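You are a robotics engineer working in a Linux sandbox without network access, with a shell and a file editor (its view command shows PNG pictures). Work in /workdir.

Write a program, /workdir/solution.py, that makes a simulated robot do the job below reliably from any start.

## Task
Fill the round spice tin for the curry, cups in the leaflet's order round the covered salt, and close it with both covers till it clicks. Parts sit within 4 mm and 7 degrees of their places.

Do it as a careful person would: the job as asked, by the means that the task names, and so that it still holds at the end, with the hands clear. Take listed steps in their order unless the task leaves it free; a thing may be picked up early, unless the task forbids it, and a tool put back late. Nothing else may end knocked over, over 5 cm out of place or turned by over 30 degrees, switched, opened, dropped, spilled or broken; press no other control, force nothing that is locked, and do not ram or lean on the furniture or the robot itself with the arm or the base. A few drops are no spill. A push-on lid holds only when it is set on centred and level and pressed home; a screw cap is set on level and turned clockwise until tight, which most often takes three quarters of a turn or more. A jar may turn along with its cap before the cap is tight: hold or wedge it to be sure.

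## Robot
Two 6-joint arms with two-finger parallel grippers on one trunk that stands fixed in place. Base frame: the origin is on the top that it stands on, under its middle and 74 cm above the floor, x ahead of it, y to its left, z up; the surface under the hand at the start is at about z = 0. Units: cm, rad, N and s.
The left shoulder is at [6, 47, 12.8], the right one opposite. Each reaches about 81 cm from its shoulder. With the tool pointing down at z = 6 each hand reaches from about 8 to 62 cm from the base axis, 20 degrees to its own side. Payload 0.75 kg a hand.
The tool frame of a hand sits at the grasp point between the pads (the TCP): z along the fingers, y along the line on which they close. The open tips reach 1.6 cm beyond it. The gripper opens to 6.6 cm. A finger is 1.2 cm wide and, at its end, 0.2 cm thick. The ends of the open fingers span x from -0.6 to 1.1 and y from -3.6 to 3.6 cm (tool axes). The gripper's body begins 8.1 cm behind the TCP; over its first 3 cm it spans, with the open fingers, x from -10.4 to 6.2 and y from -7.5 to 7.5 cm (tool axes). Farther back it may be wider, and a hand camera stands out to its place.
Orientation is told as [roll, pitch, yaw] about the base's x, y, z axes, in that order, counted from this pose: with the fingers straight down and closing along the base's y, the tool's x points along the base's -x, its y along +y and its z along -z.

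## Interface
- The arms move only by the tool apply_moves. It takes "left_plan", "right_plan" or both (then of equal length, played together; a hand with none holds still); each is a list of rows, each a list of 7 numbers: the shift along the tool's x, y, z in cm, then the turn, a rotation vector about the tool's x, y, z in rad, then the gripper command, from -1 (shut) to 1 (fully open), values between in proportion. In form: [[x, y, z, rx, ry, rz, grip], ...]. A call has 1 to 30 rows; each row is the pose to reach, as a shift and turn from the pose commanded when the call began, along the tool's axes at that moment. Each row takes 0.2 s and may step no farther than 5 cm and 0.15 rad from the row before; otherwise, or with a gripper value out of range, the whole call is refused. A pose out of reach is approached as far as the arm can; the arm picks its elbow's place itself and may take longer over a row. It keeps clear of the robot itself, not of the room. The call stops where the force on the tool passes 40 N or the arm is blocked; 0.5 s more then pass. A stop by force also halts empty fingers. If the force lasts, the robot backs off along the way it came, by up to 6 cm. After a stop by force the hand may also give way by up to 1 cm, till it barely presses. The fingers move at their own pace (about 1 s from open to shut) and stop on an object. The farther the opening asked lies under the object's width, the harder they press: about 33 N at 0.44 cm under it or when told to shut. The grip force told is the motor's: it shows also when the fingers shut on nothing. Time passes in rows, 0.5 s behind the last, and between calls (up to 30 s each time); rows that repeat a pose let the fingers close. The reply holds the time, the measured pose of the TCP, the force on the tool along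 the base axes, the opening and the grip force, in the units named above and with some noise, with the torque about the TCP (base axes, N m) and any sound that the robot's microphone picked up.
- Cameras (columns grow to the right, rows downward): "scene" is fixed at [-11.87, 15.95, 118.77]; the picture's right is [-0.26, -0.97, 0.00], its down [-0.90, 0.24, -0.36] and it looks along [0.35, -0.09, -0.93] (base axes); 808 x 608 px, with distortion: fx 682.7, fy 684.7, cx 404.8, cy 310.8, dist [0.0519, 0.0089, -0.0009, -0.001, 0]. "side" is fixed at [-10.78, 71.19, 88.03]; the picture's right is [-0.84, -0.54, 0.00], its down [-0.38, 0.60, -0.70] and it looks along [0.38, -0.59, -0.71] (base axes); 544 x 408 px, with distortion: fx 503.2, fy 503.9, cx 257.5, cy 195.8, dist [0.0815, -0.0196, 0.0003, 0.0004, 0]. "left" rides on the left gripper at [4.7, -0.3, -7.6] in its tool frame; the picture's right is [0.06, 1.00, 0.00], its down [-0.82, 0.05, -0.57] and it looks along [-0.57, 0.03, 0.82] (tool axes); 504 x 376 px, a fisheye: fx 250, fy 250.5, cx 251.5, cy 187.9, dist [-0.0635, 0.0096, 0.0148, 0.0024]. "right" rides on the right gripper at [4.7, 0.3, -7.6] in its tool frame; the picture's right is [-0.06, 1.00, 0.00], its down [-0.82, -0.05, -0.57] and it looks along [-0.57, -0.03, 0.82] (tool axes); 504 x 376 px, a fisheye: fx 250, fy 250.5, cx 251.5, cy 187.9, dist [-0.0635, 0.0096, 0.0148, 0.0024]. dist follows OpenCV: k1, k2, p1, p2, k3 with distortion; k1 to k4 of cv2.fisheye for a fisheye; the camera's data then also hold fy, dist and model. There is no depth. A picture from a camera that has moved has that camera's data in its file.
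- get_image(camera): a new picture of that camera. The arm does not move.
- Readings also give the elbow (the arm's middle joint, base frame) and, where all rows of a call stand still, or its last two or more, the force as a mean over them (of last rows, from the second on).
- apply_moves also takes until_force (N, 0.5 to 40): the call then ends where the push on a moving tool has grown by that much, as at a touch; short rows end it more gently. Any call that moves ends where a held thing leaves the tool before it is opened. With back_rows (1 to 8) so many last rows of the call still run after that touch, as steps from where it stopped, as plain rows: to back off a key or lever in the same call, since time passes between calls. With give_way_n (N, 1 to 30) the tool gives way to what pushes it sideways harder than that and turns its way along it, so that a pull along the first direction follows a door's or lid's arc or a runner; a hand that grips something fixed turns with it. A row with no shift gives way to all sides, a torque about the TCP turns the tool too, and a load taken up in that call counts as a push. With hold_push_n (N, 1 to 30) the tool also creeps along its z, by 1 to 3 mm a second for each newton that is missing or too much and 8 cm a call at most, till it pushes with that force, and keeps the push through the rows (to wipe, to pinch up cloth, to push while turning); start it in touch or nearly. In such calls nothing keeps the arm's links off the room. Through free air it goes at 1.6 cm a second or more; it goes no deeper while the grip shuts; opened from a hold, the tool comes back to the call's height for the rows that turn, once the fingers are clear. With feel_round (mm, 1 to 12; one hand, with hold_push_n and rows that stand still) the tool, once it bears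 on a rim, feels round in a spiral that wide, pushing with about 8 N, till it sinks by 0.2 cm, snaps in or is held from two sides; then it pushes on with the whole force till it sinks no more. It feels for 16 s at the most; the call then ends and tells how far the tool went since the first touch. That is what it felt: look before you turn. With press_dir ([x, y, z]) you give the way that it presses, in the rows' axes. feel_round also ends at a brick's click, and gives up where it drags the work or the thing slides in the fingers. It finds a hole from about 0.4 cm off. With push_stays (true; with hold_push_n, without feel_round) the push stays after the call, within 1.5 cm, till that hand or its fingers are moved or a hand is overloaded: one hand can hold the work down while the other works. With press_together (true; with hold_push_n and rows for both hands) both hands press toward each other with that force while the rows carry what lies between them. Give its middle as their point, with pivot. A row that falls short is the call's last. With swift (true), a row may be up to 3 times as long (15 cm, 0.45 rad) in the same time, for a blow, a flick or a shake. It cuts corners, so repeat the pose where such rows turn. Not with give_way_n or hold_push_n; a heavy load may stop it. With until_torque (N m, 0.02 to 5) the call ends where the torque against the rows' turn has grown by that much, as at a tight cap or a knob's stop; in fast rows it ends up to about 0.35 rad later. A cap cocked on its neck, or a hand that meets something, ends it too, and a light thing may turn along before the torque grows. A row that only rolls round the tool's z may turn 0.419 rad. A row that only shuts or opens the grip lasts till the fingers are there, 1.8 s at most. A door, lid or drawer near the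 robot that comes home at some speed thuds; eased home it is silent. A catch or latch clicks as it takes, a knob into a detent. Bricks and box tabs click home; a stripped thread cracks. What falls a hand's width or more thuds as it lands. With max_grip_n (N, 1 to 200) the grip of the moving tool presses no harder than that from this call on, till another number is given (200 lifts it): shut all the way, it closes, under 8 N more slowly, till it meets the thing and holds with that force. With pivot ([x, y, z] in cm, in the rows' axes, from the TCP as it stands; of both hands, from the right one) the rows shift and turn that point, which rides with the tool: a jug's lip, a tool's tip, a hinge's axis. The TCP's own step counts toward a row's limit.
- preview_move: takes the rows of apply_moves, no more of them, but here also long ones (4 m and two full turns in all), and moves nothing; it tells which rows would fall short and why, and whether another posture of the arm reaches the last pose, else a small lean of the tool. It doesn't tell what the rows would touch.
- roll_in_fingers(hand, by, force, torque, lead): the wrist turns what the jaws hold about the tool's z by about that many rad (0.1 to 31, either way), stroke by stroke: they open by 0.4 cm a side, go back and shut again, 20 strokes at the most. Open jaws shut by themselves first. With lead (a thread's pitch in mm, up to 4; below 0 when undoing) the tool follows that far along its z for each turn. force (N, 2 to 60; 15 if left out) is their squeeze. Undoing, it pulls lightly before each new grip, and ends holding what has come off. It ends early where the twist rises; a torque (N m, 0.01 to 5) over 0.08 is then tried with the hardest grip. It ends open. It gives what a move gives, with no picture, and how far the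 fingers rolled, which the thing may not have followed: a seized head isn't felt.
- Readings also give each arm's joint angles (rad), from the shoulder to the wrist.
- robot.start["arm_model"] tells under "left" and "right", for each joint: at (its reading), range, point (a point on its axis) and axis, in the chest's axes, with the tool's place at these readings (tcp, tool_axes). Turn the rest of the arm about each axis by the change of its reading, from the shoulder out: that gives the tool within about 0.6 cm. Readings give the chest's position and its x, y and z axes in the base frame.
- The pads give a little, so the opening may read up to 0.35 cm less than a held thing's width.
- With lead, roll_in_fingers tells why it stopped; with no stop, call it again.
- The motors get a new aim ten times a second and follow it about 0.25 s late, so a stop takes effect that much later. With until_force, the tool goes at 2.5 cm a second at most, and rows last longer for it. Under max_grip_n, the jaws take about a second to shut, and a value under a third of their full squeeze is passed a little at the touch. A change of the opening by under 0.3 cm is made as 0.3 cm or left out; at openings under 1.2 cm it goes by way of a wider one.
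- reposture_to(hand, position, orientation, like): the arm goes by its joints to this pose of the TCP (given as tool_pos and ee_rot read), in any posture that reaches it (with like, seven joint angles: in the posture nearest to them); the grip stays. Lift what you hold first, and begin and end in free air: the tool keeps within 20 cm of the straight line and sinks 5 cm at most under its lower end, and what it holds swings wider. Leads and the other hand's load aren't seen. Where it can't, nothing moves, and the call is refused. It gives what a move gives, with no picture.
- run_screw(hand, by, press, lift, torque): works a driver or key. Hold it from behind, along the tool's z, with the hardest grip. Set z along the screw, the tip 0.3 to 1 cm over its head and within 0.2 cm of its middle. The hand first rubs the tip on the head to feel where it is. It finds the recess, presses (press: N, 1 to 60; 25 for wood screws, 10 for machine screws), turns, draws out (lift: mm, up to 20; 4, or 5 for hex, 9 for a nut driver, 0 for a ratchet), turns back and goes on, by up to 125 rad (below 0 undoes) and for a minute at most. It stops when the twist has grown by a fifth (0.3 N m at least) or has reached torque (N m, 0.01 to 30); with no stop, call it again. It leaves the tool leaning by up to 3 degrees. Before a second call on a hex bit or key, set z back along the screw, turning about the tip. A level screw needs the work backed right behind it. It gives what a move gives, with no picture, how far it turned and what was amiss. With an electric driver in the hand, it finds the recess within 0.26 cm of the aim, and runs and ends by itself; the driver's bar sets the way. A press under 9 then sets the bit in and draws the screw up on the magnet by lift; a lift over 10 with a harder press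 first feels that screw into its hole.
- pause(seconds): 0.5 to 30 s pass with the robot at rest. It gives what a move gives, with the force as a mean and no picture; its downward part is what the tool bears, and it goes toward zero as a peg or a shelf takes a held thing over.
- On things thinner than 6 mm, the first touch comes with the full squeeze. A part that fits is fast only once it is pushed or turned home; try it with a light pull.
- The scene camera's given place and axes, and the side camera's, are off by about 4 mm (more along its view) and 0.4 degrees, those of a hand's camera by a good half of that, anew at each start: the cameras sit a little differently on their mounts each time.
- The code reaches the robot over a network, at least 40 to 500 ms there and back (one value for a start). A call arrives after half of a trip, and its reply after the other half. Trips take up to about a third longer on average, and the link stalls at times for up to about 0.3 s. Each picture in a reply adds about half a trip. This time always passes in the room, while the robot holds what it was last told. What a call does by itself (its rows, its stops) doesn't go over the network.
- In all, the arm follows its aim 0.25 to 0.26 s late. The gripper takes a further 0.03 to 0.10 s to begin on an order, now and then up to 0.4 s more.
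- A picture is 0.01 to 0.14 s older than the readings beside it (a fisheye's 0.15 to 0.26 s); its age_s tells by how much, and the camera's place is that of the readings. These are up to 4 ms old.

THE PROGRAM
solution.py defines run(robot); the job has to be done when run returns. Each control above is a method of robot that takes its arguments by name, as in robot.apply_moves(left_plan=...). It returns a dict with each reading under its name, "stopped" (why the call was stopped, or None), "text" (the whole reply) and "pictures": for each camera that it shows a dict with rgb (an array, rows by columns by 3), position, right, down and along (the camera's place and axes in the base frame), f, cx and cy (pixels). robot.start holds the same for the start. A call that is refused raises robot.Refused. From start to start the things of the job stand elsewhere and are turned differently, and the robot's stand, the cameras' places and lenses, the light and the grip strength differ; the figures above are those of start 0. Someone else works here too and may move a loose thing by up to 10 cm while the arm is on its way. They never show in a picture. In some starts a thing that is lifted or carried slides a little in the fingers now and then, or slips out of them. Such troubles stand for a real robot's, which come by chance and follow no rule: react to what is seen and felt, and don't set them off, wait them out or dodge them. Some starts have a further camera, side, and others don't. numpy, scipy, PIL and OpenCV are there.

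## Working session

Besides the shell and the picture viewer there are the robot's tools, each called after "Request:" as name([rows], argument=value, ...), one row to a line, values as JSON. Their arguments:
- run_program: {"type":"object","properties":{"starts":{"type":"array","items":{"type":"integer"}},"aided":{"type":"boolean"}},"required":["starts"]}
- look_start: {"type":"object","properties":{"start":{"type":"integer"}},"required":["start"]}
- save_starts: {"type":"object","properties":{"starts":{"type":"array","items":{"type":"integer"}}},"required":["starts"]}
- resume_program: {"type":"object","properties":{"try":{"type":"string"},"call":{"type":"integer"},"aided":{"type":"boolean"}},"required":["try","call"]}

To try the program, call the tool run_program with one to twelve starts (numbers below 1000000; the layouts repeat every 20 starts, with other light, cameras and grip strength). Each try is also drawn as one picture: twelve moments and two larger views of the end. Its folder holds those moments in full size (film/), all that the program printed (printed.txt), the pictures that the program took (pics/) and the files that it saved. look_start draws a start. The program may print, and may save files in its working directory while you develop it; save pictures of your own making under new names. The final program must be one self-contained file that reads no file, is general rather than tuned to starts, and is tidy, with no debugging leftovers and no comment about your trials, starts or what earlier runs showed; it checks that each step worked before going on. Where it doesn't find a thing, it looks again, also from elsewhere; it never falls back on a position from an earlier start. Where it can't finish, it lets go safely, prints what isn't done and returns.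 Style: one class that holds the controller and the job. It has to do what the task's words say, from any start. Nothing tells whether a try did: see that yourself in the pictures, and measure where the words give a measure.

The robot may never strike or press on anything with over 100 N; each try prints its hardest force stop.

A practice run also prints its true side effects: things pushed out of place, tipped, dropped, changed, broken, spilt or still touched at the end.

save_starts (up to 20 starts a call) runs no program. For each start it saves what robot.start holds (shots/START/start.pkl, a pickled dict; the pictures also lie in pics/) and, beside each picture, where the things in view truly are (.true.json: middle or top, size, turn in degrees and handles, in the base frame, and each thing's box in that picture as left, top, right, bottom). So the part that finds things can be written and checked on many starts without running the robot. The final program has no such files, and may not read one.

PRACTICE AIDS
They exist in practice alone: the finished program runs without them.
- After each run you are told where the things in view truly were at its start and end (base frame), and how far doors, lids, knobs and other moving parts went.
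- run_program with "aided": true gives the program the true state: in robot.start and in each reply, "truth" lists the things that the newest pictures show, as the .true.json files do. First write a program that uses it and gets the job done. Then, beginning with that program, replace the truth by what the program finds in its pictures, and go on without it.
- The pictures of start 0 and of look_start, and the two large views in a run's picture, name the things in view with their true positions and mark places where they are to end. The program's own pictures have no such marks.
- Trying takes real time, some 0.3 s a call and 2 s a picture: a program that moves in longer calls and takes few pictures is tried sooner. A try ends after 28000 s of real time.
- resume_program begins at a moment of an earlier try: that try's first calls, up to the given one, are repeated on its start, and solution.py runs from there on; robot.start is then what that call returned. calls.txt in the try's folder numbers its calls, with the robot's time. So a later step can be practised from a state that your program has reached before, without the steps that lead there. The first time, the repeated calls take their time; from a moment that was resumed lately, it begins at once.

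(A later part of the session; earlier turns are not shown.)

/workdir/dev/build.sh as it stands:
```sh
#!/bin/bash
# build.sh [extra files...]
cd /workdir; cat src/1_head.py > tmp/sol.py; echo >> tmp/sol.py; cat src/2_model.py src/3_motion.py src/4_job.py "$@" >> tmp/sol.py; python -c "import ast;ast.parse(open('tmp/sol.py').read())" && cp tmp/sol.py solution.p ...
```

```bash
cd /workdir && cat src/3_motion.py
```

```text
    # ---- Room to move

    def clearance(self, points, ignored=None, walk_in=True):
        """Least gap between each set of points and all that stands about. A set begins with a fingertip."""
        heights = points[..., 2]

        def off(centre):
            return np.linalg.norm(points[..., :2] - centre[:2], axis=-1)

        gaps = [np.where(heights < 0.3, heights, np.inf)]
        gaps += [corner_gap(off(np.zeros(2)) - radius, heights - top) for radius, top in TRUNK]
        gaps += [corner_gap(off(arm.shoulder) - radius, heights - top)
                 for arm in self.arms.values() for radius, top in SHOULDER]
        for thing in self.standing():
            if thing is ignored:
                continue
            shape, away, above = thing.shape, off(self.place_of(thing)), heights - thing.z
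            gap = corner_gap(away - shape.radius, above - shape.body)
            if thing.name == TIN and walk_in:
                within = np.minimum(corner_gap(TIN_BORE - away, above - shape.body),
                                    corner_gap(LEDGE_RADIUS - away, above - LEDGE_TOP))
                gap = np.where(away[..., :1] < shape.radius, within, gap)
            elif shape.height > shape.body:
                gap = np.minimum(gap, corner_gap(away - shape.width / 2, above - shape.height))
            gaps.append(gap)
        if self.leaflet:
            local = (points - self.leaflet.place) @ turn(self.leaflet.yaw * UP)
            in_front = local[..., 2] * np.sin(LEAFLET.lean) - local[..., 0] * np.cos(LEAFLET.lean)
            gaps.append(np.max([in_front, np.abs(local[..., 1]) - LEAFLET.half_width, heights - LEAFLET.height,
                                local[..., 0] - LEAFLET.depth], axis=0) - 1)
        return np.min(gaps, axis=(0, -1))

    @staticmethod
    def held_points(arm):
        """Points on the held part, in the tool frame."""
        held, shape = arm.held, arm.held.thing.shape
        outline = np.vstack([circle(shape.radius, height, 36) for height in (0, shape.body)])
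        across = unit(np.cross([0.3, 0.8, 0.5], held.up))
        return held.offset + outline @ np.array([across, np.cross(held.up, across), held.up])

    def load_points(self, arm):
        """Points on the hand and on what it holds, in the tool frame."""
        if not arm.held:
            return hand_points(FULLY_OPEN)
        return np.vstack([hand_points(arm.held.width), self.held_points(arm)])

    def posture(self, arm, pose, near=None):
        """Joint readings for a pose that is comfortably within reach, or None."""
        wrist = pose[0] - WRIST * pose[1][:, 2] - arm.shoulder
        if np.linalg.norm(wrist) > REACH + 0.5:
            return None
        if near is None:
            first = bearing(arm.tcp - arm.shoulder)
            roll = wrap(heading_of(pose[1]) - bearing(wrist)) - wrap(heading_of(arm.tool) - first)
            near = arm.zero.copy()
            near[0] += np.sign(arm.directions[0, 2]) * wrap(bearing(wrist) - first)
            near[5] += np.sign(arm.directions[5, 2]) * roll
        joints = self.joints_for(arm, *pose, near)
        if joints is None or np.any(joints < arm.limits[:, 0] + 0.06) or np.any(joints > arm.limits[:, 1] - 0.06):
            return None
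        return joints if joints[2] > 0.35 and joints[4] > 0.3 else None

    @staticmethod
    def sweep(arm, start, goal, pull, rise):
        """Poses from start to goal that swing round the shoulder, drawn in and raised on the way."""
        def polar(pose):
            ray, heading = pose[0] - arm.shoulder, heading_of(pose[1])
            azimuth = bearing(ray)
            roll = wrap(heading - bearing(ray - WRIST * pose[1][:, 2]))
            return np.r_[np.hypot(*ray[:2]), azimuth, pose[0][2], azimuth + roll + wrap(heading - azimuth - roll),
                         turn_vector(turn(-heading * UP) @ pose[1] @ POINTING_DOWN)]

        def pose_at(share):
            radius, azimuth, height, heading, *tilt = first + share * (last - first)
            bulge = np.sqrt(max(np.sin(np.pi * share), 0))
            place = arm.shoulder * [1, 1, 0] + (radius - pull * bulge) * level(azimuth) + (height + rise * bulge) * UP
            return place, turn(heading * UP) @ turn(tilt) @ POINTING_DOWN

        first, last = polar(start), polar(goal)
        shares = (1 - np.cos(np.linspace(0, np.pi, 25))) / 2
        poses = [pose_at(share) for share in shares]
        lengths = np.cumsum([0] + [distance(*pair) + 1e-6 for pair in zip(poses, poses[1:])])
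        pace = 2.6 if arm.held else 3.3
        return [pose_at(share) for share in np.interp(eased(lengths[-1], pace) * lengths[-1], lengths, shares)]

    # ---- Moving

    def send(self, arm, rows, **options):
        try:
            self.reading = self.robot.apply_moves(**{arm.hand + "_plan": np.array(rows).tolist()}, **options)
        except self.robot.Refused as refusal:
            raise Trouble(f"a move was refused: {refusal}") from refusal
        self.listen(self.reading)

    def listen(self, reply):
        self.clicks += any(sound in str(reply.get("heard")) for sound in ("snap", "click"))

    def reach(self, arm, pose, near):
        joints = self.joints_for(arm, *pose, near)
        if joints is None:
            raise Trouble(f"the {arm.hand} hand can't reach that far")
        return joints

    def follow(self, arm, poses, free=True, fine=False):
        """Lead the tool through these poses, a row each.

        Each joint is aimed past its goal by its friction, except in a fine correction.
        After a move in free air, what the joints fell short by is added to later aims.
        """
        joints, aims = self.exact_joints(arm), [arm.command]
        for pose in poses:
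            wanted = self.reach(arm, pose, joints)
            if not fine:
                lag = FRICTION_LAG + LAG_BY_REACH * np.linalg.norm((pose[0] - arm.shoulder)[:2])
                arm.play = np.clip(arm.play + 6 * (wanted - joints), -lag, lag)
            joints = wanted
            last, aim = aims[-1], self.forward(arm, wanted + arm.bias + arm.play)[:2]
            count = int(distance(last, aim) / 3.7) + 1
            aims += [blend(last, aim, (k + 1) / count) for k in range(count)]
        aims = aims[1:] + [aims[-1]] * 2
        for first in range(0, len(aims), 30):
            self.aim(arm, aims[first:first + 30])
        if free:
            arm.bias = np.clip(wanted + arm.bias - self.exact_joints(arm), -0.04, 0.04)

    def aim(self, arm, aims):
        """Command these poses in one call, and check that it ran as asked."""
        place, axes = arm.command
        self.send(arm, [np.r_[(at - place) @ axes, turn_vector(axes.T @ at_axes), arm.grip] for at, at_axes in aims])
        arm.command = aims[-1]
        if self.reading["stopped"]:
            arm.command, arm.play, arm.bias = self.read_pose(arm.hand), np.zeros(6), np.zeros(6)
            raise Trouble(self.reading["stopped"])
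        if "out of reach" in self.reading["text"]:
            arm.command = self.forward(arm, self.exact_joints(arm) + arm.bias + arm.play)[:2]
            raise Trouble(f"the {arm.hand} hand fell short of its goal")

    def glide(self, arm, goal, pace=1.5, **options):
        """Move straight to a pose."""
        start = self.tool_pose(arm)
        self.follow(arm, [blend(start, goal, share) for share in eased(distance(start, goal), pace)], **options)

    def bear_down(self, arm, pose, force):
        """Stay at a pose and push straight down: each joint is aimed off by what it gives under that force."""
        joints = self.reach(arm, pose, self.read_joints(arm))
        give = COMPLIANCE * force * self.forward(arm, joints)[2][2]
        aim = self.forward(arm, joints + arm.bias + arm.play - give)[:2]
        self.aim(arm, [blend(arm.command, aim, share) for share in (0.25, 0.5, 0.75, 1, 1, 1)])

    def centre(self, arm, goal, within):
        """Correct the tool's place till it is this near the goal across, and near enough in height."""
        for _ in range(8):
            place, axes = self.tool_pose(arm)
            miss = goal[0] - place
            if not -0.5 < miss[2] < 0.3 or distance((goal[0], axes), goal) > 0.6:
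                self.glide(arm, goal)
            elif np.hypot(*miss[:2]) > within:
                self.follow(arm, [(place + miss * [1, 1, 0], axes)], fine=True)
            else:
                return

    def route(self, arm, goal):
        """Poses that lead to a goal over the top of all that stands about, or None."""
        start, points = self.tool_pose(arm), self.load_points(arm)

        def gaps(poses):
            return self.clearance(np.array([place + points @ axes.T for place, axes in poses]))

        needed = min(1.2, gaps([start, goal]).min() - 0.3)
        for pull, rise in ((0, 0), (0, 2), (3, 2), (6, 3), (10, 4), (-4, 3), (15, 8), (-8, 8)):
            poses, joints = self.sweep(arm, start, goal, pull, rise), self.read_joints(arm)
            if gaps(poses).min() < needed:
                continue
            for pose in poses[1:]:
                joints = self.posture(arm, pose, joints)
                if joints is None:
                    break
            else:
                return poses
        return None

    def travel(self, arm, goal):
        poses = self.route(arm, goal)
        if poses is None:
            raise Trouble(f"the {arm.hand} arm has no free way")
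        self.follow(arm, poses)

    @staticmethod
    def grip_for(opening):
        return 2 * min(opening / FULLY_OPEN, 1) - 1

    def set_fingers(self, arm, opening, **options):
        arm.grip = self.grip_for(opening)
        self.send(arm, [[0] * 6 + [arm.grip]] * 3, **options)

    def rise(self, arm, margin=0.0):
        """Lift the hand and its load to the height at which they pass over all parts."""
        place, axes = self.tool_pose(arm)
        top = max([CARRY_HEIGHT] + [thing.z + thing.shape.height + 1.8 for thing in self.standing()])
        lift = (top + margin - (place + self.load_points(arm) @ axes.T)[:, 2].min()) * UP
        if lift[2] < 0.8:
            return
        for pull in (0, 0.5, 1, 2, 4):
            goal = place + lift - pull * level(bearing(place - arm.shoulder)), axes
            if self.posture(arm, goal, self.read_joints(arm)) is not None:
                break
        self.glide(arm, goal, pace=1.2)

    def park(self, arm):
        side = np.sign(arm.shoulder[1])
        goal = arm.shoulder * [1, 1, 0] + 24 * level(0.2 * side) + 22 * UP, tool_axes(-0.3 * side, 0)
        if distance(self.tool_pose(arm), goal) > 4:
            self.travel(arm, goal)
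```

```bash
cd /workdir && sed -n 1,330p src/4_job.py
```

```text
    # ---- Finding things

    def look(self, camera):
        """Take a picture and bring the map, and the pose of a held part, up to date with it."""
        view = self.take(camera)
        for arm in self.arms.values():
            if arm.held:
                if arm is view.arm:
                    self.measure_held(view)
                place, axes = self.tool_pose(arm)
                self.mask(view, project(view, place + self.held_points(arm) @ axes.T))
        return self.digest(view)

    def digest(self, view):
        tin_was = self.place_of(self.tin)
        view.seen, view.missed = self.measure(view)
        view.seen |= self.discover(view, [name for name, thing in self.things.items() if thing.where is None
                                          or thing.where == "table" and name in view.missed])
        view.missed -= view.seen
        if np.linalg.norm(self.place_of(self.tin) - tin_was) > 1.5:
            self.seat_votes, self.seats_read = 0, False
        if TIN in view.seen and view.arm and not self.seats_read:
            self.seat_votes = self.seat_votes + self.seat_pattern(view)
        if not self.leaflet and not view.arm:
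            self.read_leaflet(view)
        return view

    def look_about(self):
        """Yield pictures of the table: first with the arms out of the way, then from many places."""
        self.make_room()
        yield [self.look(camera) for camera in self.fixed_cameras]
        for radius, swing in ((24, 0.8), (24, 1.6), (40, 0.9), (40, 0.2), (24, -0.6), (22, 2.1)):
            for arm in self.arms.values():
                azimuth = -swing * np.sign(arm.shoulder[1])
                pose = arm.shoulder * [1, 1, 0] + radius * level(azimuth) + 24 * UP, tool_axes(azimuth, 0)
                self.make_room(arm)
                if self.route(arm, pose):
                    arm.grip = 1.0
                    self.travel(arm, pose)
                    yield [self.look(camera) for camera in [arm.hand] + self.fixed_cameras]

    def look_round(self, spot, arm=None, nearest=9):
        """Pictures of a spot from close by and from three sides, as far as a hand gets there."""
        arm = arm or min(self.arms.values(), key=lambda arm: np.linalg.norm(spot - arm.shoulder))
        points, poses = hand_points(FULLY_OPEN), []
        for swing in sorted(np.arange(-8, 9) * 0.3, key=abs):
            heading = bearing(spot - arm.shoulder) + swing
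            for back in range(nearest, 22, 4):
                pose = spot * [1, 1, 0] - back * level(heading) + 16 * UP, tool_axes(heading, 0.1)
                if self.clearance((pose[0] + points @ pose[1].T)[None]) > 2 and self.posture(arm, pose) is not None:
                    poses.append((swing, pose))
                    break
        if not poses:
            return []
        poses, views = sorted(poses[:7], key=lambda pose: pose[0]), []
        self.make_room(arm)
        arm.grip = 1.0
        for index in (0, len(poses) // 2, -1):
            self.travel(arm, poses[index][1])
            views.append(self.look(arm.hand))
        return views

    def check_round(self, spot, arm=None):
        """Look round a spot and check that the parts there are where they should be."""
        views = self.look_round(spot, arm)
        for thing in self.standing():
            unseen = all(thing.name not in view.seen for view in views)
            missed = unseen and any(thing.name in view.missed for view in views)
            off_seat = thing.where == "tin" and np.linalg.norm(self.state[thing.slot]) > OFF_SEAT
            if (missed or off_seat) and np.linalg.norm((self.place_of(thing) - spot)[:2]) < 12:
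                self.lose(thing)
                raise Trouble(f"the {thing.name} is not where it should be")

    def check_level(self, thing, arm):
        """Check that a cover lies level in the tin, with no edge hanging on the rim."""
        views = self.look_round(self.place_of(thing), arm)
        if views and self.misfit(thing, *self.find_pose(thing, self.place_of(thing), views)[1:]) > MISFIT:
            self.lose(thing)
            raise Trouble(f"the {thing.name} lies askew")

    def survey(self):
        """Find the parts and read the leaflet."""
        for views in self.look_about():
            if not self.leaflet:
                self.read_leaflet(views[0])
            if self.leaflet and len(self.standing()) == len(self.things):
                break
        if not self.leaflet:
            raise Trouble("the leaflet can't be read")
        self.surveyed = True

    def read_seats(self):
        """See how the tin is turned: by the cups that are in it, or else by the rims of its seats."""
        turned = self.state[self.turn_slot]
        self.reset(self.turn_slot, turned, 0.1)
        self.check_round(self.place_of(self.tin))
        if all(self.things[name].where != "tin" for name in CUPS[1:]):
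            if not np.any(self.seat_votes):
                raise Trouble("the tin's seats can't be seen")
            seat = np.radians(self.seat_votes.argmax() / 2)
            self.reset(self.turn_slot, turned + wrap(6 * (seat - turned)) / 6, 0.015)
        self.seats_read = True

    def odd_spots(self, view, thing):
        """Places where a picture shows something of a cup's size that is not on the map."""
        view = Record(**{**vars(view), "clear": view.clear.copy()})
        for other in self.standing():
            rims = np.vstack([circle(other.shape.radius, height, 24) for height in (0, other.shape.body)])
            self.mask(view, project(view, self.place_of(other) + rims))
        return [spot for spot in self.find_discs(view, CUP.radius, 2.0, 3.4)
                if spot[0] > 0 and self.room_at(thing, spot[None]) > 1.5 - thing.shape.radius
                and self.against_table(view, spot[None] + CUP.radius * UP)]

    def locate(self, thing):
        """Find a part that has been lost, wherever and however it lies."""
        def gap(spot, other=thing.lost_at):
            return np.linalg.norm((spot - other)[:2])

        tried = []
        for views in self.look_about():
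            odd = [spot for view in views for spot in self.odd_spots(view, thing)]
            odd += [self.place_of(other) for other in self.standing() if other.name in WIDE]
            likely = sorted((spot for spot in odd if gap(spot) < 20), key=gap) + [thing.lost_at]
            for _ in range(4):
                spots = [self.place_of(thing)] * (thing.where == "table") + likely + sorted(odd, key=gap)
                spots = [spot for spot in spots if all(gap(spot, old) > 3 for old in tried)]
                if not spots:
                    break
                tried.append(spots[0])
                if self.examine(thing, spots[0], views):
                    thing.lost = False
                    return
        raise Trouble(f"the {thing.name} is nowhere to be found")

    def examine(self, thing, spot, overview):
        """Look closely for a lost part, and take it up if it lies askew. Returns whether it was there."""
        views, is_cup = self.look_round(spot), thing.shape is CUP
        seen = sum((thing.name in view.seen) - (thing.name in view.missed) for view in views) > 1
        if seen and not (is_cup and self.upside_down(self.place_of(thing) + CUP.body / 2 * UP, views)):
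            return True
        if not views or thing is self.tin:
            return False
        sure = 0.38 if is_cup else 0.52
        score, middle, up = self.find_pose(thing, spot, views + overview)
        if score > sure - 0.08:
            views += self.look_round(middle, nearest=5)
            score, middle, up = self.find_pose(thing, middle, views + overview)
        thing.where = None
        if score < sure:
            return False
        if is_cup and up[2] > 0.9 and self.upside_down(middle, views):
            up = -up
        on_table = middle[2] < self.sag(thing.shape, up) + 0.3 and self.room_at(thing, middle[None] * [1, 1, 0]) > -2
        if self.misfit(thing, middle, up) < (2 * thing.clicked if thing.name in CLICKING else MISFIT):
            self.put_in_tin(thing)
        elif on_table and up[2] > np.cos(0.08):
            self.put_on_table(thing, middle, 0.2)
        else:
            self.rescue(thing, middle, up, on_table)
        return True

    def make_room(self, arm=None):
        for other in self.arms.values():
            if other is not arm:
                self.park(other)

    def target(self, thing):
        """Where a part belongs."""
        on_salt = thing.name == SALT_COVER and self.things[SALT].where == "tin"
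        base = self.place_of(self.things[SALT] if on_salt else self.tin)
        return base * [1, 1, 0] + self.seat_of(thing, self.state) + RESTING_HEIGHT[thing.name] * UP

    def misfit(self, thing, middle, up):
        """How far at most the rim of a part with this middle and axis is from where it belongs."""
        off = middle - thing.shape.body / 2 * UP - self.target(thing)
        return np.linalg.norm(off) + thing.shape.radius * np.linalg.norm(up - UP)

    # ---- Planning

    @staticmethod
    def grasp_pose(shape, place, heading, lean, shift):
        """The tool's pose when it holds a part that stands at this place."""
        axes = tool_axes(heading, lean)
        return place + (shape.grasp + 0.4 * abs(np.sin(lean))) * UP + shift * level(heading) - axes @ TIP, axes

    @staticmethod
    def hover_height(thing, place):
        """The height from which a part is let down on this place."""
        return max(CARRY_HEIGHT, ENTRY_HEIGHT[thing.name] + 3.5) if place[2] > 0 else CARRY_HEIGHT

    @staticmethod
    def gap_for(thing, place):
        """How wide the fingers open round a part at this place: between the cups there is little room."""
        return min(thing.shape.width + (0.55 if thing.shape is CUP and place[2] > 0 else 1.6), FULLY_OPEN)

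    def best_pose(self, arm, thing, poses, costs, opening, lift):
        """The cost and the index of the best of these grasps; the arm has to reach `lift` above it too."""
        places, axes = np.array([pose[0] for pose in poses]), np.array([pose[1] for pose in poses])
        spare = REACH - np.linalg.norm(places - WRIST * axes[..., 2] + lift * UP - arm.shoulder, axis=1)
        usable = np.flatnonzero(spare > 0)
        if not len(usable):
            return np.inf, 0
        points = hand_points(opening)
        fingers, body = points[:, 2] > -6, points[:, 2] < -6
        body[0] = True
        points = places[usable, None] + points @ axes[usable].transpose(0, 2, 1)
        near, far = self.clearance(points[:, fingers], thing), self.clearance(points[:, body], thing)
        costs = (costs[usable] + 0.15 * np.maximum(0, 3 - spare[usable]) + 0.3 * np.maximum(0, 1 - near)
                 + 6 * np.maximum(0, 0.3 - near) + np.maximum(0, 1 - far))
        for index in np.argsort(costs):
            ends = (moved(poses[usable[index]], above * UP) for above in (0, lift))
            if min(near[index], far[index]) > -0.1 and all(self.posture(arm, end) is not None for end in ends):
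                return costs[index], usable[index]
        return np.inf, 0

    def best_heading(self, arm, thing, place, lean, shift):
        """The cost and the heading of the best way to hold an upright part at this place."""
        rolls = np.radians(np.arange(-155, 156, 5))
        headings = bearing(place - arm.shoulder) + rolls
        poses = [self.grasp_pose(thing.shape, place, heading, lean, shift) for heading in headings]
        cost, index = self.best_pose(arm, thing, poses, 0.15 * np.abs(rolls), self.gap_for(thing, place),
                                     self.hover_height(thing, place) - place[2])
        return cost, headings[index]

    def room_at(self, thing, spots):
        return self.clearance(spots[:, None] + UP, thing, walk_in=False) - thing.shape.radius

    def free_spots(self, thing, arms):
        """Places on the table with room for a part, those nearest to the arms first."""
        spots = box(np.arange(14, 56, 2.5), np.arange(-50, 51, 2.5), [0])
        room = self.room_at(thing, spots)
        reaches = np.array([np.linalg.norm((spots - arm.shoulder)[:, :2], axis=1) for arm in arms])
        costs = 0.1 * np.abs(reaches - 42).max(0) + np.maximum(0, 5 - room)
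        return spots[[index for index in np.argsort(costs) if room[index] > 2]]

    def plan(self, thing):
        """The next carry for a part: to its place, or to a spot on the table from where that is easier."""
        known = {}

        def hold(arm, place, lean, shift):
            key = (arm.hand, *place, lean, shift)
            if key not in known:
                known[key] = self.best_heading(arm, thing, place, lean, shift)
            return known[key]

        def best_way(start, goal):
            best, tight = Record(cost=np.inf), thing.name in CUPS[1:] and goal[2] > 0
            for lean, shift, arm in product(LEANS, SHIFTS if tight else [0], self.arms.values()):
                doubt = sum(way.arm is arm and abs(way.lean - lean) < 0.1 for way in thing.failed)
                cost, headings = 1.5 * abs(lean) + 0.5 * abs(shift) + 0.3 * doubt ** 2, []
                for place in (goal, start):
                    if cost < best.cost:
                        more, heading = hold(arm, place, lean, shift)
                        cost, headings = cost + more, headings + [heading]
                if cost < best.cost:
                    best = Record(cost=cost, arm=arm, lean=lean, shift=shift, first=headings[1], last=headings[0],
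                                  spot=None)
            return best

        start, goal = self.place_of(thing), self.target(thing)
        way = best_way(start, goal)
        if way.cost > RELAY_COST + 0.5:
            for spot in self.free_spots(thing, self.arms.values())[:4]:
                there = best_way(start, spot)
                there.cost, there.spot = there.cost + best_way(spot, goal).cost + RELAY_COST, spot
                way = min(way, there, key=lambda way: way.cost)
        if way.cost == np.inf:
            raise Trouble(f"neither hand can bring the {thing.name} to its place")
        return way

    @staticmethod
    def odd_grasps(shape, middle, up, by_ends, as_it_lies):
        """Yield the poses, leans and costs of the grasps on a part that lies askew."""
        for heading, lean in product(np.radians(range(0, 360, 10)), np.radians(range(-45, 56, 5))):
            axes = tool_axes(heading, lean)
            skew = axes[:, 1] @ up
            closing = np.sign(skew) * up if by_ends else unit(axes[:, 1] - skew * up)
            twist = np.cross(axes[:, 1], closing)
            axes = turn(twist) @ axes
            slant = slant_of(up @ axes)
            if axes[:, 1] @ closing < 0.999 or np.linalg.norm(twist) > 0.45 or shape is not CUP and abs(slant) > 0.6:
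                continue
            along = shape.grasp - 0.5 + 1.1 * np.cos(slant) - shape.body / 2
            tip = middle + (-0.8 * axes[:, 2] if by_ends else along * up + 0.6 * axes[:, 2])
            cost = 6 + abs(lean) if as_it_lies else 0.5 * abs(slant) + 2 * abs(slant - np.clip(slant, *LEAN_LIMITS))
            yield (tip - axes @ TIP, axes), lean, cost + np.linalg.norm(twist)

    def plan_rescue(self, thing, middle, up, on_table):
        """The best grasp on a part that lies askew.

        Which end of a lying cup is its mouth shows surely only on the table, so it is first laid there as it lies.
        """
        shape, lying, ways = thing.shape, thing.shape is CUP and up[2] < 0.6, []
        lift = max(CARRY_HEIGHT - middle[2] + self.sag(shape, up), 6)
        for by_ends in (False, True) if lying else (False,):
            as_it_lies, width = lying and (by_ends or not on_table), shape.body if by_ends else shape.width
            grasps = list(self.odd_grasps(shape, middle, up, by_ends, as_it_lies))
            for arm, spare in product(self.arms.values() if grasps else (), (1.0, 0.55)):
                poses, leans, costs = zip(*grasps)
                rolls = wrap(np.array([heading_of(axes) for _, axes in poses]) - bearing(middle - arm.shoulder))
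                cost, index = self.best_pose(arm, thing, poses, costs + 0.15 * np.abs(rolls), width + spare, lift)
                ways.append(Record(cost=cost - spare, arm=arm, pose=poses[index], width=width, opening=width + spare,
                                   lift=lift, lean=leans[index] if as_it_lies else None))
        ways = [way for way in ways if way.cost < np.inf]
        if not ways:
            raise Trouble(f"the {thing.name} can't be gripped as it lies")
        return min(ways, key=lambda way: way.cost)

    # ---- Handling

    def pick(self, thing, way):
        """Take a part up, looking at it again and again on the way down."""
        arm, shape, planned = way.arm, thing.shape, self.place_of(thing)
        opening = self.gap_for(thing, planned)

        def pose(above):
            return moved(self.grasp_pose(shape, self.place_of(thing), way.first, way.lean, way.shift), above * UP)

        def check():
            if thing.name not in self.look(arm.hand).seen:
                self.lose(thing)
            if thing.where is None or np.linalg.norm(self.place_of(thing) - planned) > 1.5:
                raise Trouble(f"the {thing.name} is not where it was")
            place, axes = pose(0)
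            if self.clearance((place + hand_points(opening) @ axes.T)[None], thing) < -0.4:
                raise Trouble(f"something is in the way at the {thing.name}")

        self.make_room(arm)
        arm.grip = self.grip_for(opening)
```

```bash
cd /workdir && sed -n 331,600p src/4_job.py; cat dev/debug.py
```

```text
        self.travel(arm, pose(CARRY_HEIGHT))
        check()
        above = shape.height - shape.grasp + 0.9
        self.glide(arm, pose(above))
        check()
        self.centre(arm, pose(above), 0.17)
        self.glide(arm, pose(0), pace=1)
        self.centre(arm, pose(0), 0.17)
        check()
        self.lift(arm, thing, self.place_of(thing) + shape.body / 2 * UP, UP, shape.width)

    def rescue(self, thing, middle, up, on_table):
        """Take up a part that lies askew or on top of something, and bring it to the table."""
        way = self.plan_rescue(thing, middle, up, on_table)
        arm, pose = way.arm, way.pose
        self.make_room(arm)
        arm.grip = self.grip_for(way.opening)
        self.travel(arm, moved(pose, way.lift * UP))
        self.glide(arm, moved(pose, 4 * UP))
        score = self.pose_scorer(thing, middle, [self.look(arm.hand)], 0.2, 32)
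        if score(np.array([[*middle, *up], [*middle, *-up]])).max() < 0.1:
            raise Trouble(f"the {thing.name} is not where it was")
        self.centre(arm, moved(pose, 4 * UP), 0.17)
        self.glide(arm, pose, pace=0.8)
        self.centre(arm, pose, 0.17)
        self.lift(arm, thing, middle, up, way.width, way.lean)
        self.set_aside(arm)

    def holds(self, arm):
        return abs(self.opening(arm) - arm.held.width) < 0.5

    def lift(self, arm, thing, middle, up, width, lean=None):
        """Shut the fingers on a part that has this middle and axis, and raise it. With a lean it is kept as it lies."""
        self.set_fingers(arm, 0, max_grip_n=GRIP_FORCE)
        if abs(self.opening(arm) - width) > 0.5:
            self.lose(thing, middle)
            raise Trouble(f"the {thing.name} is not between the fingers")
        tool, axes = self.tool_pose(arm)
        up = unit(up @ axes * ([0, 1, 0] if abs(up @ axes[:, 1]) > 0.7 else [1, 0, 1]))
        offset = (middle - tool) @ axes * [1, 0, 1] + TIP * [0, 1, 0] - up * thing.shape.body / 2
        arm.held = Record(thing=thing, width=width, lean=lean, gripped=(offset, up), offset=offset, up=up,
                          clicks=self.clicks)
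        thing.where, thing.clicked = "hand", False
        self.rise(arm)
        self.check_hold(arm)

    def check_hold(self, arm):
        if not self.holds(arm):
            raise Trouble(f"the {arm.held.thing.name} has slipped")
        return self.look(arm.hand)

    @staticmethod
    def carrying_lean(arm):
        """The lean that sets the held part down as it should, or as near to that as the hand can get at the table."""
        return np.clip(slant_of(arm.held.up) if arm.held.lean is None else arm.held.lean, *LEAN_LIMITS)

    def holding_pose(self, arm, place, heading):
        """The tool's pose that has the held part standing at this place."""
        axes = tool_axes(heading, self.carrying_lean(arm))
        lowest = ((self.held_points(arm) - arm.held.offset) @ axes[2]).min()
        return place - axes @ arm.held.offset - lowest * UP, axes

    def held_place(self, arm):
        place, axes = self.tool_pose(arm)
        return place + axes @ arm.held.offset

    def let_go(self, arm):
        """Release the held part at its place on the map, and check that it stays there."""
        thing, arm.held = arm.held.thing, None
        self.set_fingers(arm, self.gap_for(thing, self.place_of(thing)))
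        self.rise(arm)
        if thing.where and thing.name not in self.look(arm.hand).seen:
            self.check_round(self.place_of(thing), arm)

    def set_down(self, arm, spot, heading):
        """Stand the held part on the table."""
        thing = arm.held.thing
        self.travel(arm, self.holding_pose(arm, spot + CARRY_HEIGHT * UP, heading))
        self.check_hold(arm)
        if self.room_at(thing, spot[None]) < 1:
            raise Trouble(f"there is no room for the {thing.name}")
        self.glide(arm, self.holding_pose(arm, spot + 1.2 * UP, heading))
        self.glide(arm, self.holding_pose(arm, spot - 0.1 * UP, heading), pace=0.5, free=False)
        self.put_on_table(thing, self.held_place(arm), 0.3)
        if arm.held.lean is not None:
            self.lose(thing)
        self.let_go(arm)

    def set_aside(self, arm):
        """Stand the held part wherever there is room."""
        thing = arm.held.thing
        for spot in self.free_spots(thing, [arm]):
            cost, heading = self.best_heading(arm, thing, spot, self.carrying_lean(arm), 0)
            if cost < 1.5 and self.route(arm, self.holding_pose(arm, spot + CARRY_HEIGHT * UP, heading)):
                self.set_down(arm, spot, heading)
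                return
        raise Trouble(f"there is no room for the {thing.name}")

    def abandon(self, arm):
        """Let the held part down on whatever lies below it."""
        (place, axes), depths = self.tool_pose(arm), np.arange(0, 30, 0.2)
        gaps = self.clearance(place + self.load_points(arm) @ axes.T - depths[:, None, None] * UP)
        self.glide(arm, (place - depths[np.argmax(gaps < 0.1)] * UP, axes), pace=0.5, free=False)
        self.lose(arm.held.thing, self.held_place(arm))
        self.let_go(arm)

    def put(self, thing, way):
        """Bring the held part into its place. The arm is most exact in long, straight steps downward."""
        arm, entry, rest = way.arm, ENTRY_HEIGHT[thing.name], RESTING_HEIGHT[thing.name]
        aside = np.zeros(3)

        def pose(height):
            inward = -0.05 * self.seat_of(thing, self.state) * (height > 4)
            return self.holding_pose(arm, self.target(thing) * [1, 1, 0] + height * UP + inward + aside, way.last)

        def miss():
            return np.hypot(*(self.tool_pose(arm)[0] - pose(self.held_place(arm)[2])[0])[:2])

        def highest_edge():
            return self.held_place(arm)[2] + thing.shape.radius * np.hypot(*self.tool_pose(arm)[1][:2] @ arm.held.up)

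        def shows_tin(view):
            return any(name == TIN or self.things[name].where == "tin" for name in view.seen)

        self.travel(arm, pose(self.hover_height(thing, self.target(thing))))
        found = (shows_tin(self.check_hold(arm)) or thing.name in WIDE
                 or any(shows_tin(self.look(camera)) for camera in self.fixed_cameras))
        if not found or not self.seats_read:
            raise Trouble("the tin is not where it was")
        if thing.shape is CUP:
            self.glide(arm, pose(6.7))
            self.centre(arm, pose(6.7), 0.3)
        for attempt in range(7):
            for above in (3.5, 2.1, 0.7):
                if distance(self.tool_pose(arm), pose(entry + above)) > 0.8:
                    self.glide(arm, pose(entry + above))
                    self.check_hold(arm)
            if miss() > AIM_WITHIN[thing.name] + 0.02 * attempt:
                continue
            self.glide(arm, pose(rest + 0.05), pace=0.5, free=False)
            self.bear_down(arm, pose(min(self.held_place(arm)[2], rest + 0.3) - 0.15), 2)
            self.check_hold(arm)
            if highest_edge() < SET_ON_BELOW[thing.name]:
                break
            aside = 0.06 * min(attempt, 4) * level(2.4 * attempt)
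        else:
            raise Trouble(f"the {thing.name} does not go in")
        if thing.name in CLICKING:
            self.press(arm)
        self.put_in_tin(thing)
        self.let_go(arm)
        if thing.name == FLAT_COVER:
            self.check_level(thing, arm)

    def press(self, arm):
        """Press the held cover straight down, ever harder, till it clicks."""
        (place, axes), force = self.tool_pose(arm), 3
        while self.clicks == arm.held.clicks and force < 42 and self.reading[arm.hand + "_mean force"][2] < 33:
            force += 4
            place[2] = self.tool_pose(arm)[0][2]
            self.bear_down(arm, (place, axes), force)
        self.bear_down(arm, self.tool_pose(arm), 0)
        if self.clicks == arm.held.clicks:
            raise Trouble(f"the {arm.held.thing.name} does not click")
        arm.held.thing.clicked = True

    # ---- The job

    def install(self, thing):
        """Carry a part to its place, or a step nearer to it."""
        self.look("scene")
        way = self.plan(thing)
        if thing.name in WIDE and way.spot is None:
            self.check_round(self.place_of(self.tin), way.arm)
        thing.failed.append(way)
        self.pick(thing, way)
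        if way.spot is None:
            self.put(thing, way)
        else:
            self.set_down(way.arm, way.spot, way.last)
        thing.failed.pop()

    def recover(self):
        """After a step has failed: get both hands out of the way, see where everything is and let go."""
        for arm in self.arms.values():
            if arm.held and not self.holds(arm):
                self.lose(arm.held.thing, self.held_place(arm))
                arm.held = None
            if not arm.held and arm.grip < -0.99:
                self.set_fingers(arm, self.opening(arm) + 0.6)
            self.rise(arm, 2)
        self.make_room()
        for name in self.look("scene").missed:
            if self.things[name].where == "table":
                self.lose(self.things[name])
        for arm in self.arms.values():
            if arm.held:
                self.set_aside(arm)

    def left_to_do(self):
        order = (SALT, *(self.leaflet.order if self.leaflet else CUPS[1:]), SALT_COVER, FLAT_COVER, DOME)
        return [name for name in order if self.things[name].where != "tin"]

    def step(self):
        """Do the next thing that is needed."""
        lost = [thing for thing in self.things.values() if thing.where is None or thing.lost]
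        if self.upset:
            self.recover()
            self.upset = False
        elif not self.surveyed:
            self.survey()
        elif lost:
            self.locate(max(lost, key=lambda thing: thing is self.tin))
        elif not self.seats_read:
            self.read_seats()
        else:
            self.install(self.things[self.left_to_do()[0]])

    def work(self):
        for camera in self.fixed_cameras + list(HANDS):
            self.digest(self.make_view(camera, self.robot.start["pictures"][camera]))
        troubles = Counter()
        for _ in range(80):
            if not self.left_to_do() or max(troubles.values(), default=0) > 3:
                break
            try:
                self.step()
            except Trouble as trouble:
                print(f"Setback: {trouble}.")
                troubles[str(trouble)] += 1
                self.upset = True
        self.finish()

    def finish(self):
        """Leave the hands empty and clear of the tin, and tell how things stand."""
        for attempt in range(5):
            try:
                for arm in self.arms.values():
                    if arm.held and attempt > 1:
                        self.abandon(arm)
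                if self.upset:
                    self.recover()
                self.make_room()
                break
            except Trouble as trouble:
                print(f"Setback: {trouble}.")
                self.upset = True
        left = self.left_to_do()
        print(f"Not done. Not in place: {', '.join(left)}." if left else "The tin is filled and has clicked shut.")


def run(robot):
    SpiceTinJob(robot).work()


# ======== practice only ========
import copy, pickle, traceback, time as _time
np.set_printoptions(precision=2, suppress=True, linewidth=220)
_NM = {'round spice tin': TIN, 'flat inner cover': FLAT_COVER}


class Recorder:
    def __init__(s, robot):
        s.robot, s.start, s.Refused, s.calls, s.n = robot, robot.start, getattr(robot, 'Refused', Exception), [], 0

    def __getattr__(s, name):
        def call(**kw):
            r = getattr(s.robot, name)(**kw)
            s.n += 1
            k = dict(r)
            k['pictures'] = {c: {**p, 'rgb': cv2.imencode('.png', p['rgb'])[1]} for c, p in r.get('pictures', {}).items()}
            s.calls.append((name, kw, k)); s.last = r
            return r
        return call


class Debug(SpiceTinJob):
    out = []
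    snaps = {}
    truth = {}
    washeld = set()

    def step(s):
        try: super().step()
        except Trouble as t: s.log('TROUBLE', t); raise Trouble(str(t).replace('; the commanded pose is now the measured one', '')[-46:])

    def note(s, t): print('T', t)

    def bear_down(s, arm, pose, force):
        super().bear_down(arm, pose, force)
        s.log('  bear', force, s.held_place(arm) - s.target(arm.held.thing), 'F', s.reading[arm.hand + '_mean force'])

    def log(s, *a):
        s.out.append(f'{s.robot.n:4d} {s.reading["time_s"]:6.1f} ' + ' '.join(str(x) for x in a))

    def send(s, arm, rows, **o):
        super().send(arm, rows, **o)
        ex = [l for l in s.reading['text'].split('\n') if not l.startswith(('left_', 'right_', 'chest', 'time_s', 'left joints', 'right joints'))]
        if ex or o: s.log('   TEXT', o, ex, s.reading['stopped'])

    def follow(s, arm, poses, *a, **o):
        p0 = s.tool_pose(arm)[0]
        r = super().follow(arm, poses, *a, **o)
        p, R = s.tool_pose(arm); h = arm.hand
        s.log('  fine' if o.get('fine') else '  move', h[0], len(poses), 'by', poses[-1][0] - p0, 'err', p - poses[-1][0], np.degrees(turn_vector(R @ poses[-1][1].T)).round(1),
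              'F', np.array(s.reading.get(h + '_mean force', s.reading[h + '_contact_force'])).round(0), 'op', s.opening(arm), 'b', (arm.bias * 1000).round().astype(int))
        return r

    def set_fingers(s, arm, opening, **o):
        p0 = s.tool_pose(arm)[0]
        super().set_fingers(arm, opening, **o)
        s.log('  fingers', round(opening, 2), '->', s.opening(arm), s.reading[arm.hand + '_grasp_force'], 'shift', s.tool_pose(arm)[0] - p0)

    def look(s, camera):
        arm = s.arms.get(camera)
        p0 = s.tool_pose(arm)[0] if arm else 0
        snap = copy.deepcopy({k: x for k, x in s.__dict__.items() if k not in ('robot', 'out', 'snaps', 'reading')})
        v = super().look(camera)
        s.snaps[s.robot.n] = snap; v.n = s.robot.n
        t = ''
        T = s.robot.last.get('truth') or []
        T = T['things'] if isinstance(T, dict) else T
        T = {_NM.get(x['name'], x['name'].replace(' cup', '')): x for x in T}
        if arm:
            p, R = s.tool_pose(arm); t = f'inn {p - p0}'
            if arm.held:
                h = arm.held; up = R @ h.up
                t += f' HELD 1.00{" SLID" * bool(np.linalg.norm(h.offset - h.gripped[0]) > .3)} off {h.offset} at {p + R @ h.offset} tilt {np.degrees(up[:2]).round(1)}'
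                if h.thing.name in T:
                    x = T[h.thing.name]; t += f' true {x["centre"][:2]} {x["foot_top_z"]} {x["tilt"]}'
        for k, x in T.items():
            old = s.truth.get(k)
            if old and k in s.things and s.things[k].where != 'hand' and k not in s.washeld and (np.linalg.norm(np.array(x['centre']) - old['centre']) > 0.6 or abs(x['tilt'] - old['tilt']) > 3): s.log('MOVED', k, old['centre'], x['centre'], x['tilt'], old['yaw'], x['yaw'])
            if k in s.washeld and s.things[k].where != 'hand': s.log('   RELEASED', k, x['centre'], x['foot_top_z'], 'tilt', x['tilt'], 'tin', s.truth[TIN]['centre'] if TIN in s.truth else ''); s.washeld.discard(k)
            s.truth[k] = x
        s.washeld |= {k for k, x in s.things.items() if x.where == 'hand'}
        s.log(' look', camera, len(v.seen), 'missed %s' % v.missed if v.missed else '', t)
        return v

    def pick(s, thing, way):
        s.log('PICK', thing.name, s.place_of(thing), way.arm.hand, 'cost %.1f lean %.0f shift %.2f head %.0f' % (way.cost, np.degrees(way.lean), way.shift, np.degrees(way.first)), 'RELAY %s' % way.spot if way.spot is not None else '')
        return super().pick(thing, way)

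    def rise(s, arm, *a):
        if arm.held: s.washeld.add(arm.held.thing.name)
        return super().rise(arm, *a)

    def find_pose(s, thing, spot, views):
        r = super().find_pose(thing, spot, views); x = s.truth.get(thing.name, {})
        s.log('POSE', thing.name, 'at', spot[:2], 'score %.2f' % r[0], 'mid', r[1], 'up', r[2], 'tilt %.0f' % np.degrees(np.arccos(r[2][2])), 'true', x.get('centre'), x.get('tilt'), 'views', [v.n for v in views])
        return r

    def plan_rescue(s, thing, mid, up, *a):
        w = super().plan_rescue(thing, mid, up, *a)
        s.log('RESCUE', thing.name, w.arm.hand, 'cost %.1f slant %.0f' % (w.cost, np.degrees(slant_of(up @ w.pose[1]))), 'open', w.opening, 'lean', w.lean and round(np.degrees(w.lean))); return w

    def examine(s, thing, spot, *a):
        r = super().examine(thing, spot, *a); s.log('EXAMINED', thing.name, spot[:2], r, thing.where); return r

    def read_seats(s):
        super().read_seats(); s.log('SEATS %.1f' % np.degrees(s.state[s.turn_slot]), 'true', (s.truth[TIN]['yaw'] + 60) % 60 - 30 if TIN in s.truth else '')

    def put(s, thing, way, *a):
        s.log('PUT', thing.name, s.target(thing), 'head %.0f' % np.degrees(way.last))
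        r = super().put(thing, way, *a)
        s.log('DONE', thing.name, 'off', s.place_of(thing) - s.target(thing), 'turn %.1f' % np.degrees(s.state[s.turn_slot]), (s.truth[TIN]['yaw'] + 60) % 60 - 30 if TIN in s.truth else '')
        return r


def run(robot):
    rec = Recorder(robot)
    job = Debug(rec); job.out = []
    t0 = _time.process_time()
    try:
        job.work()
    except Exception:
        job.log(traceback.format_exc()); print(traceback.format_exc()[-500:])
    finally:
        print('calls', rec.n, 'time', job.reading['time_s'], 'cpu %.0f' % (_time.process_time() - t0))
        open('log.txt', 'w').write('\n'.join(job.out) + '\n')
        if type(robot).__name__ != 'Replay': pickle.dump((robot.start, rec.calls), open('rec.pkl', 'wb')); pickle.dump(job.snaps, open('snaps.pkl', 'wb'))
```

```bash
cd /workdir && dev/build.sh dev/debug.py && wc -l solution.py && df -h . | tail -1 && du -sh runs
```

```text
1851 solution.py
/dev/vda        252G  7.9G   74G  10% /
5.6G	runs
```

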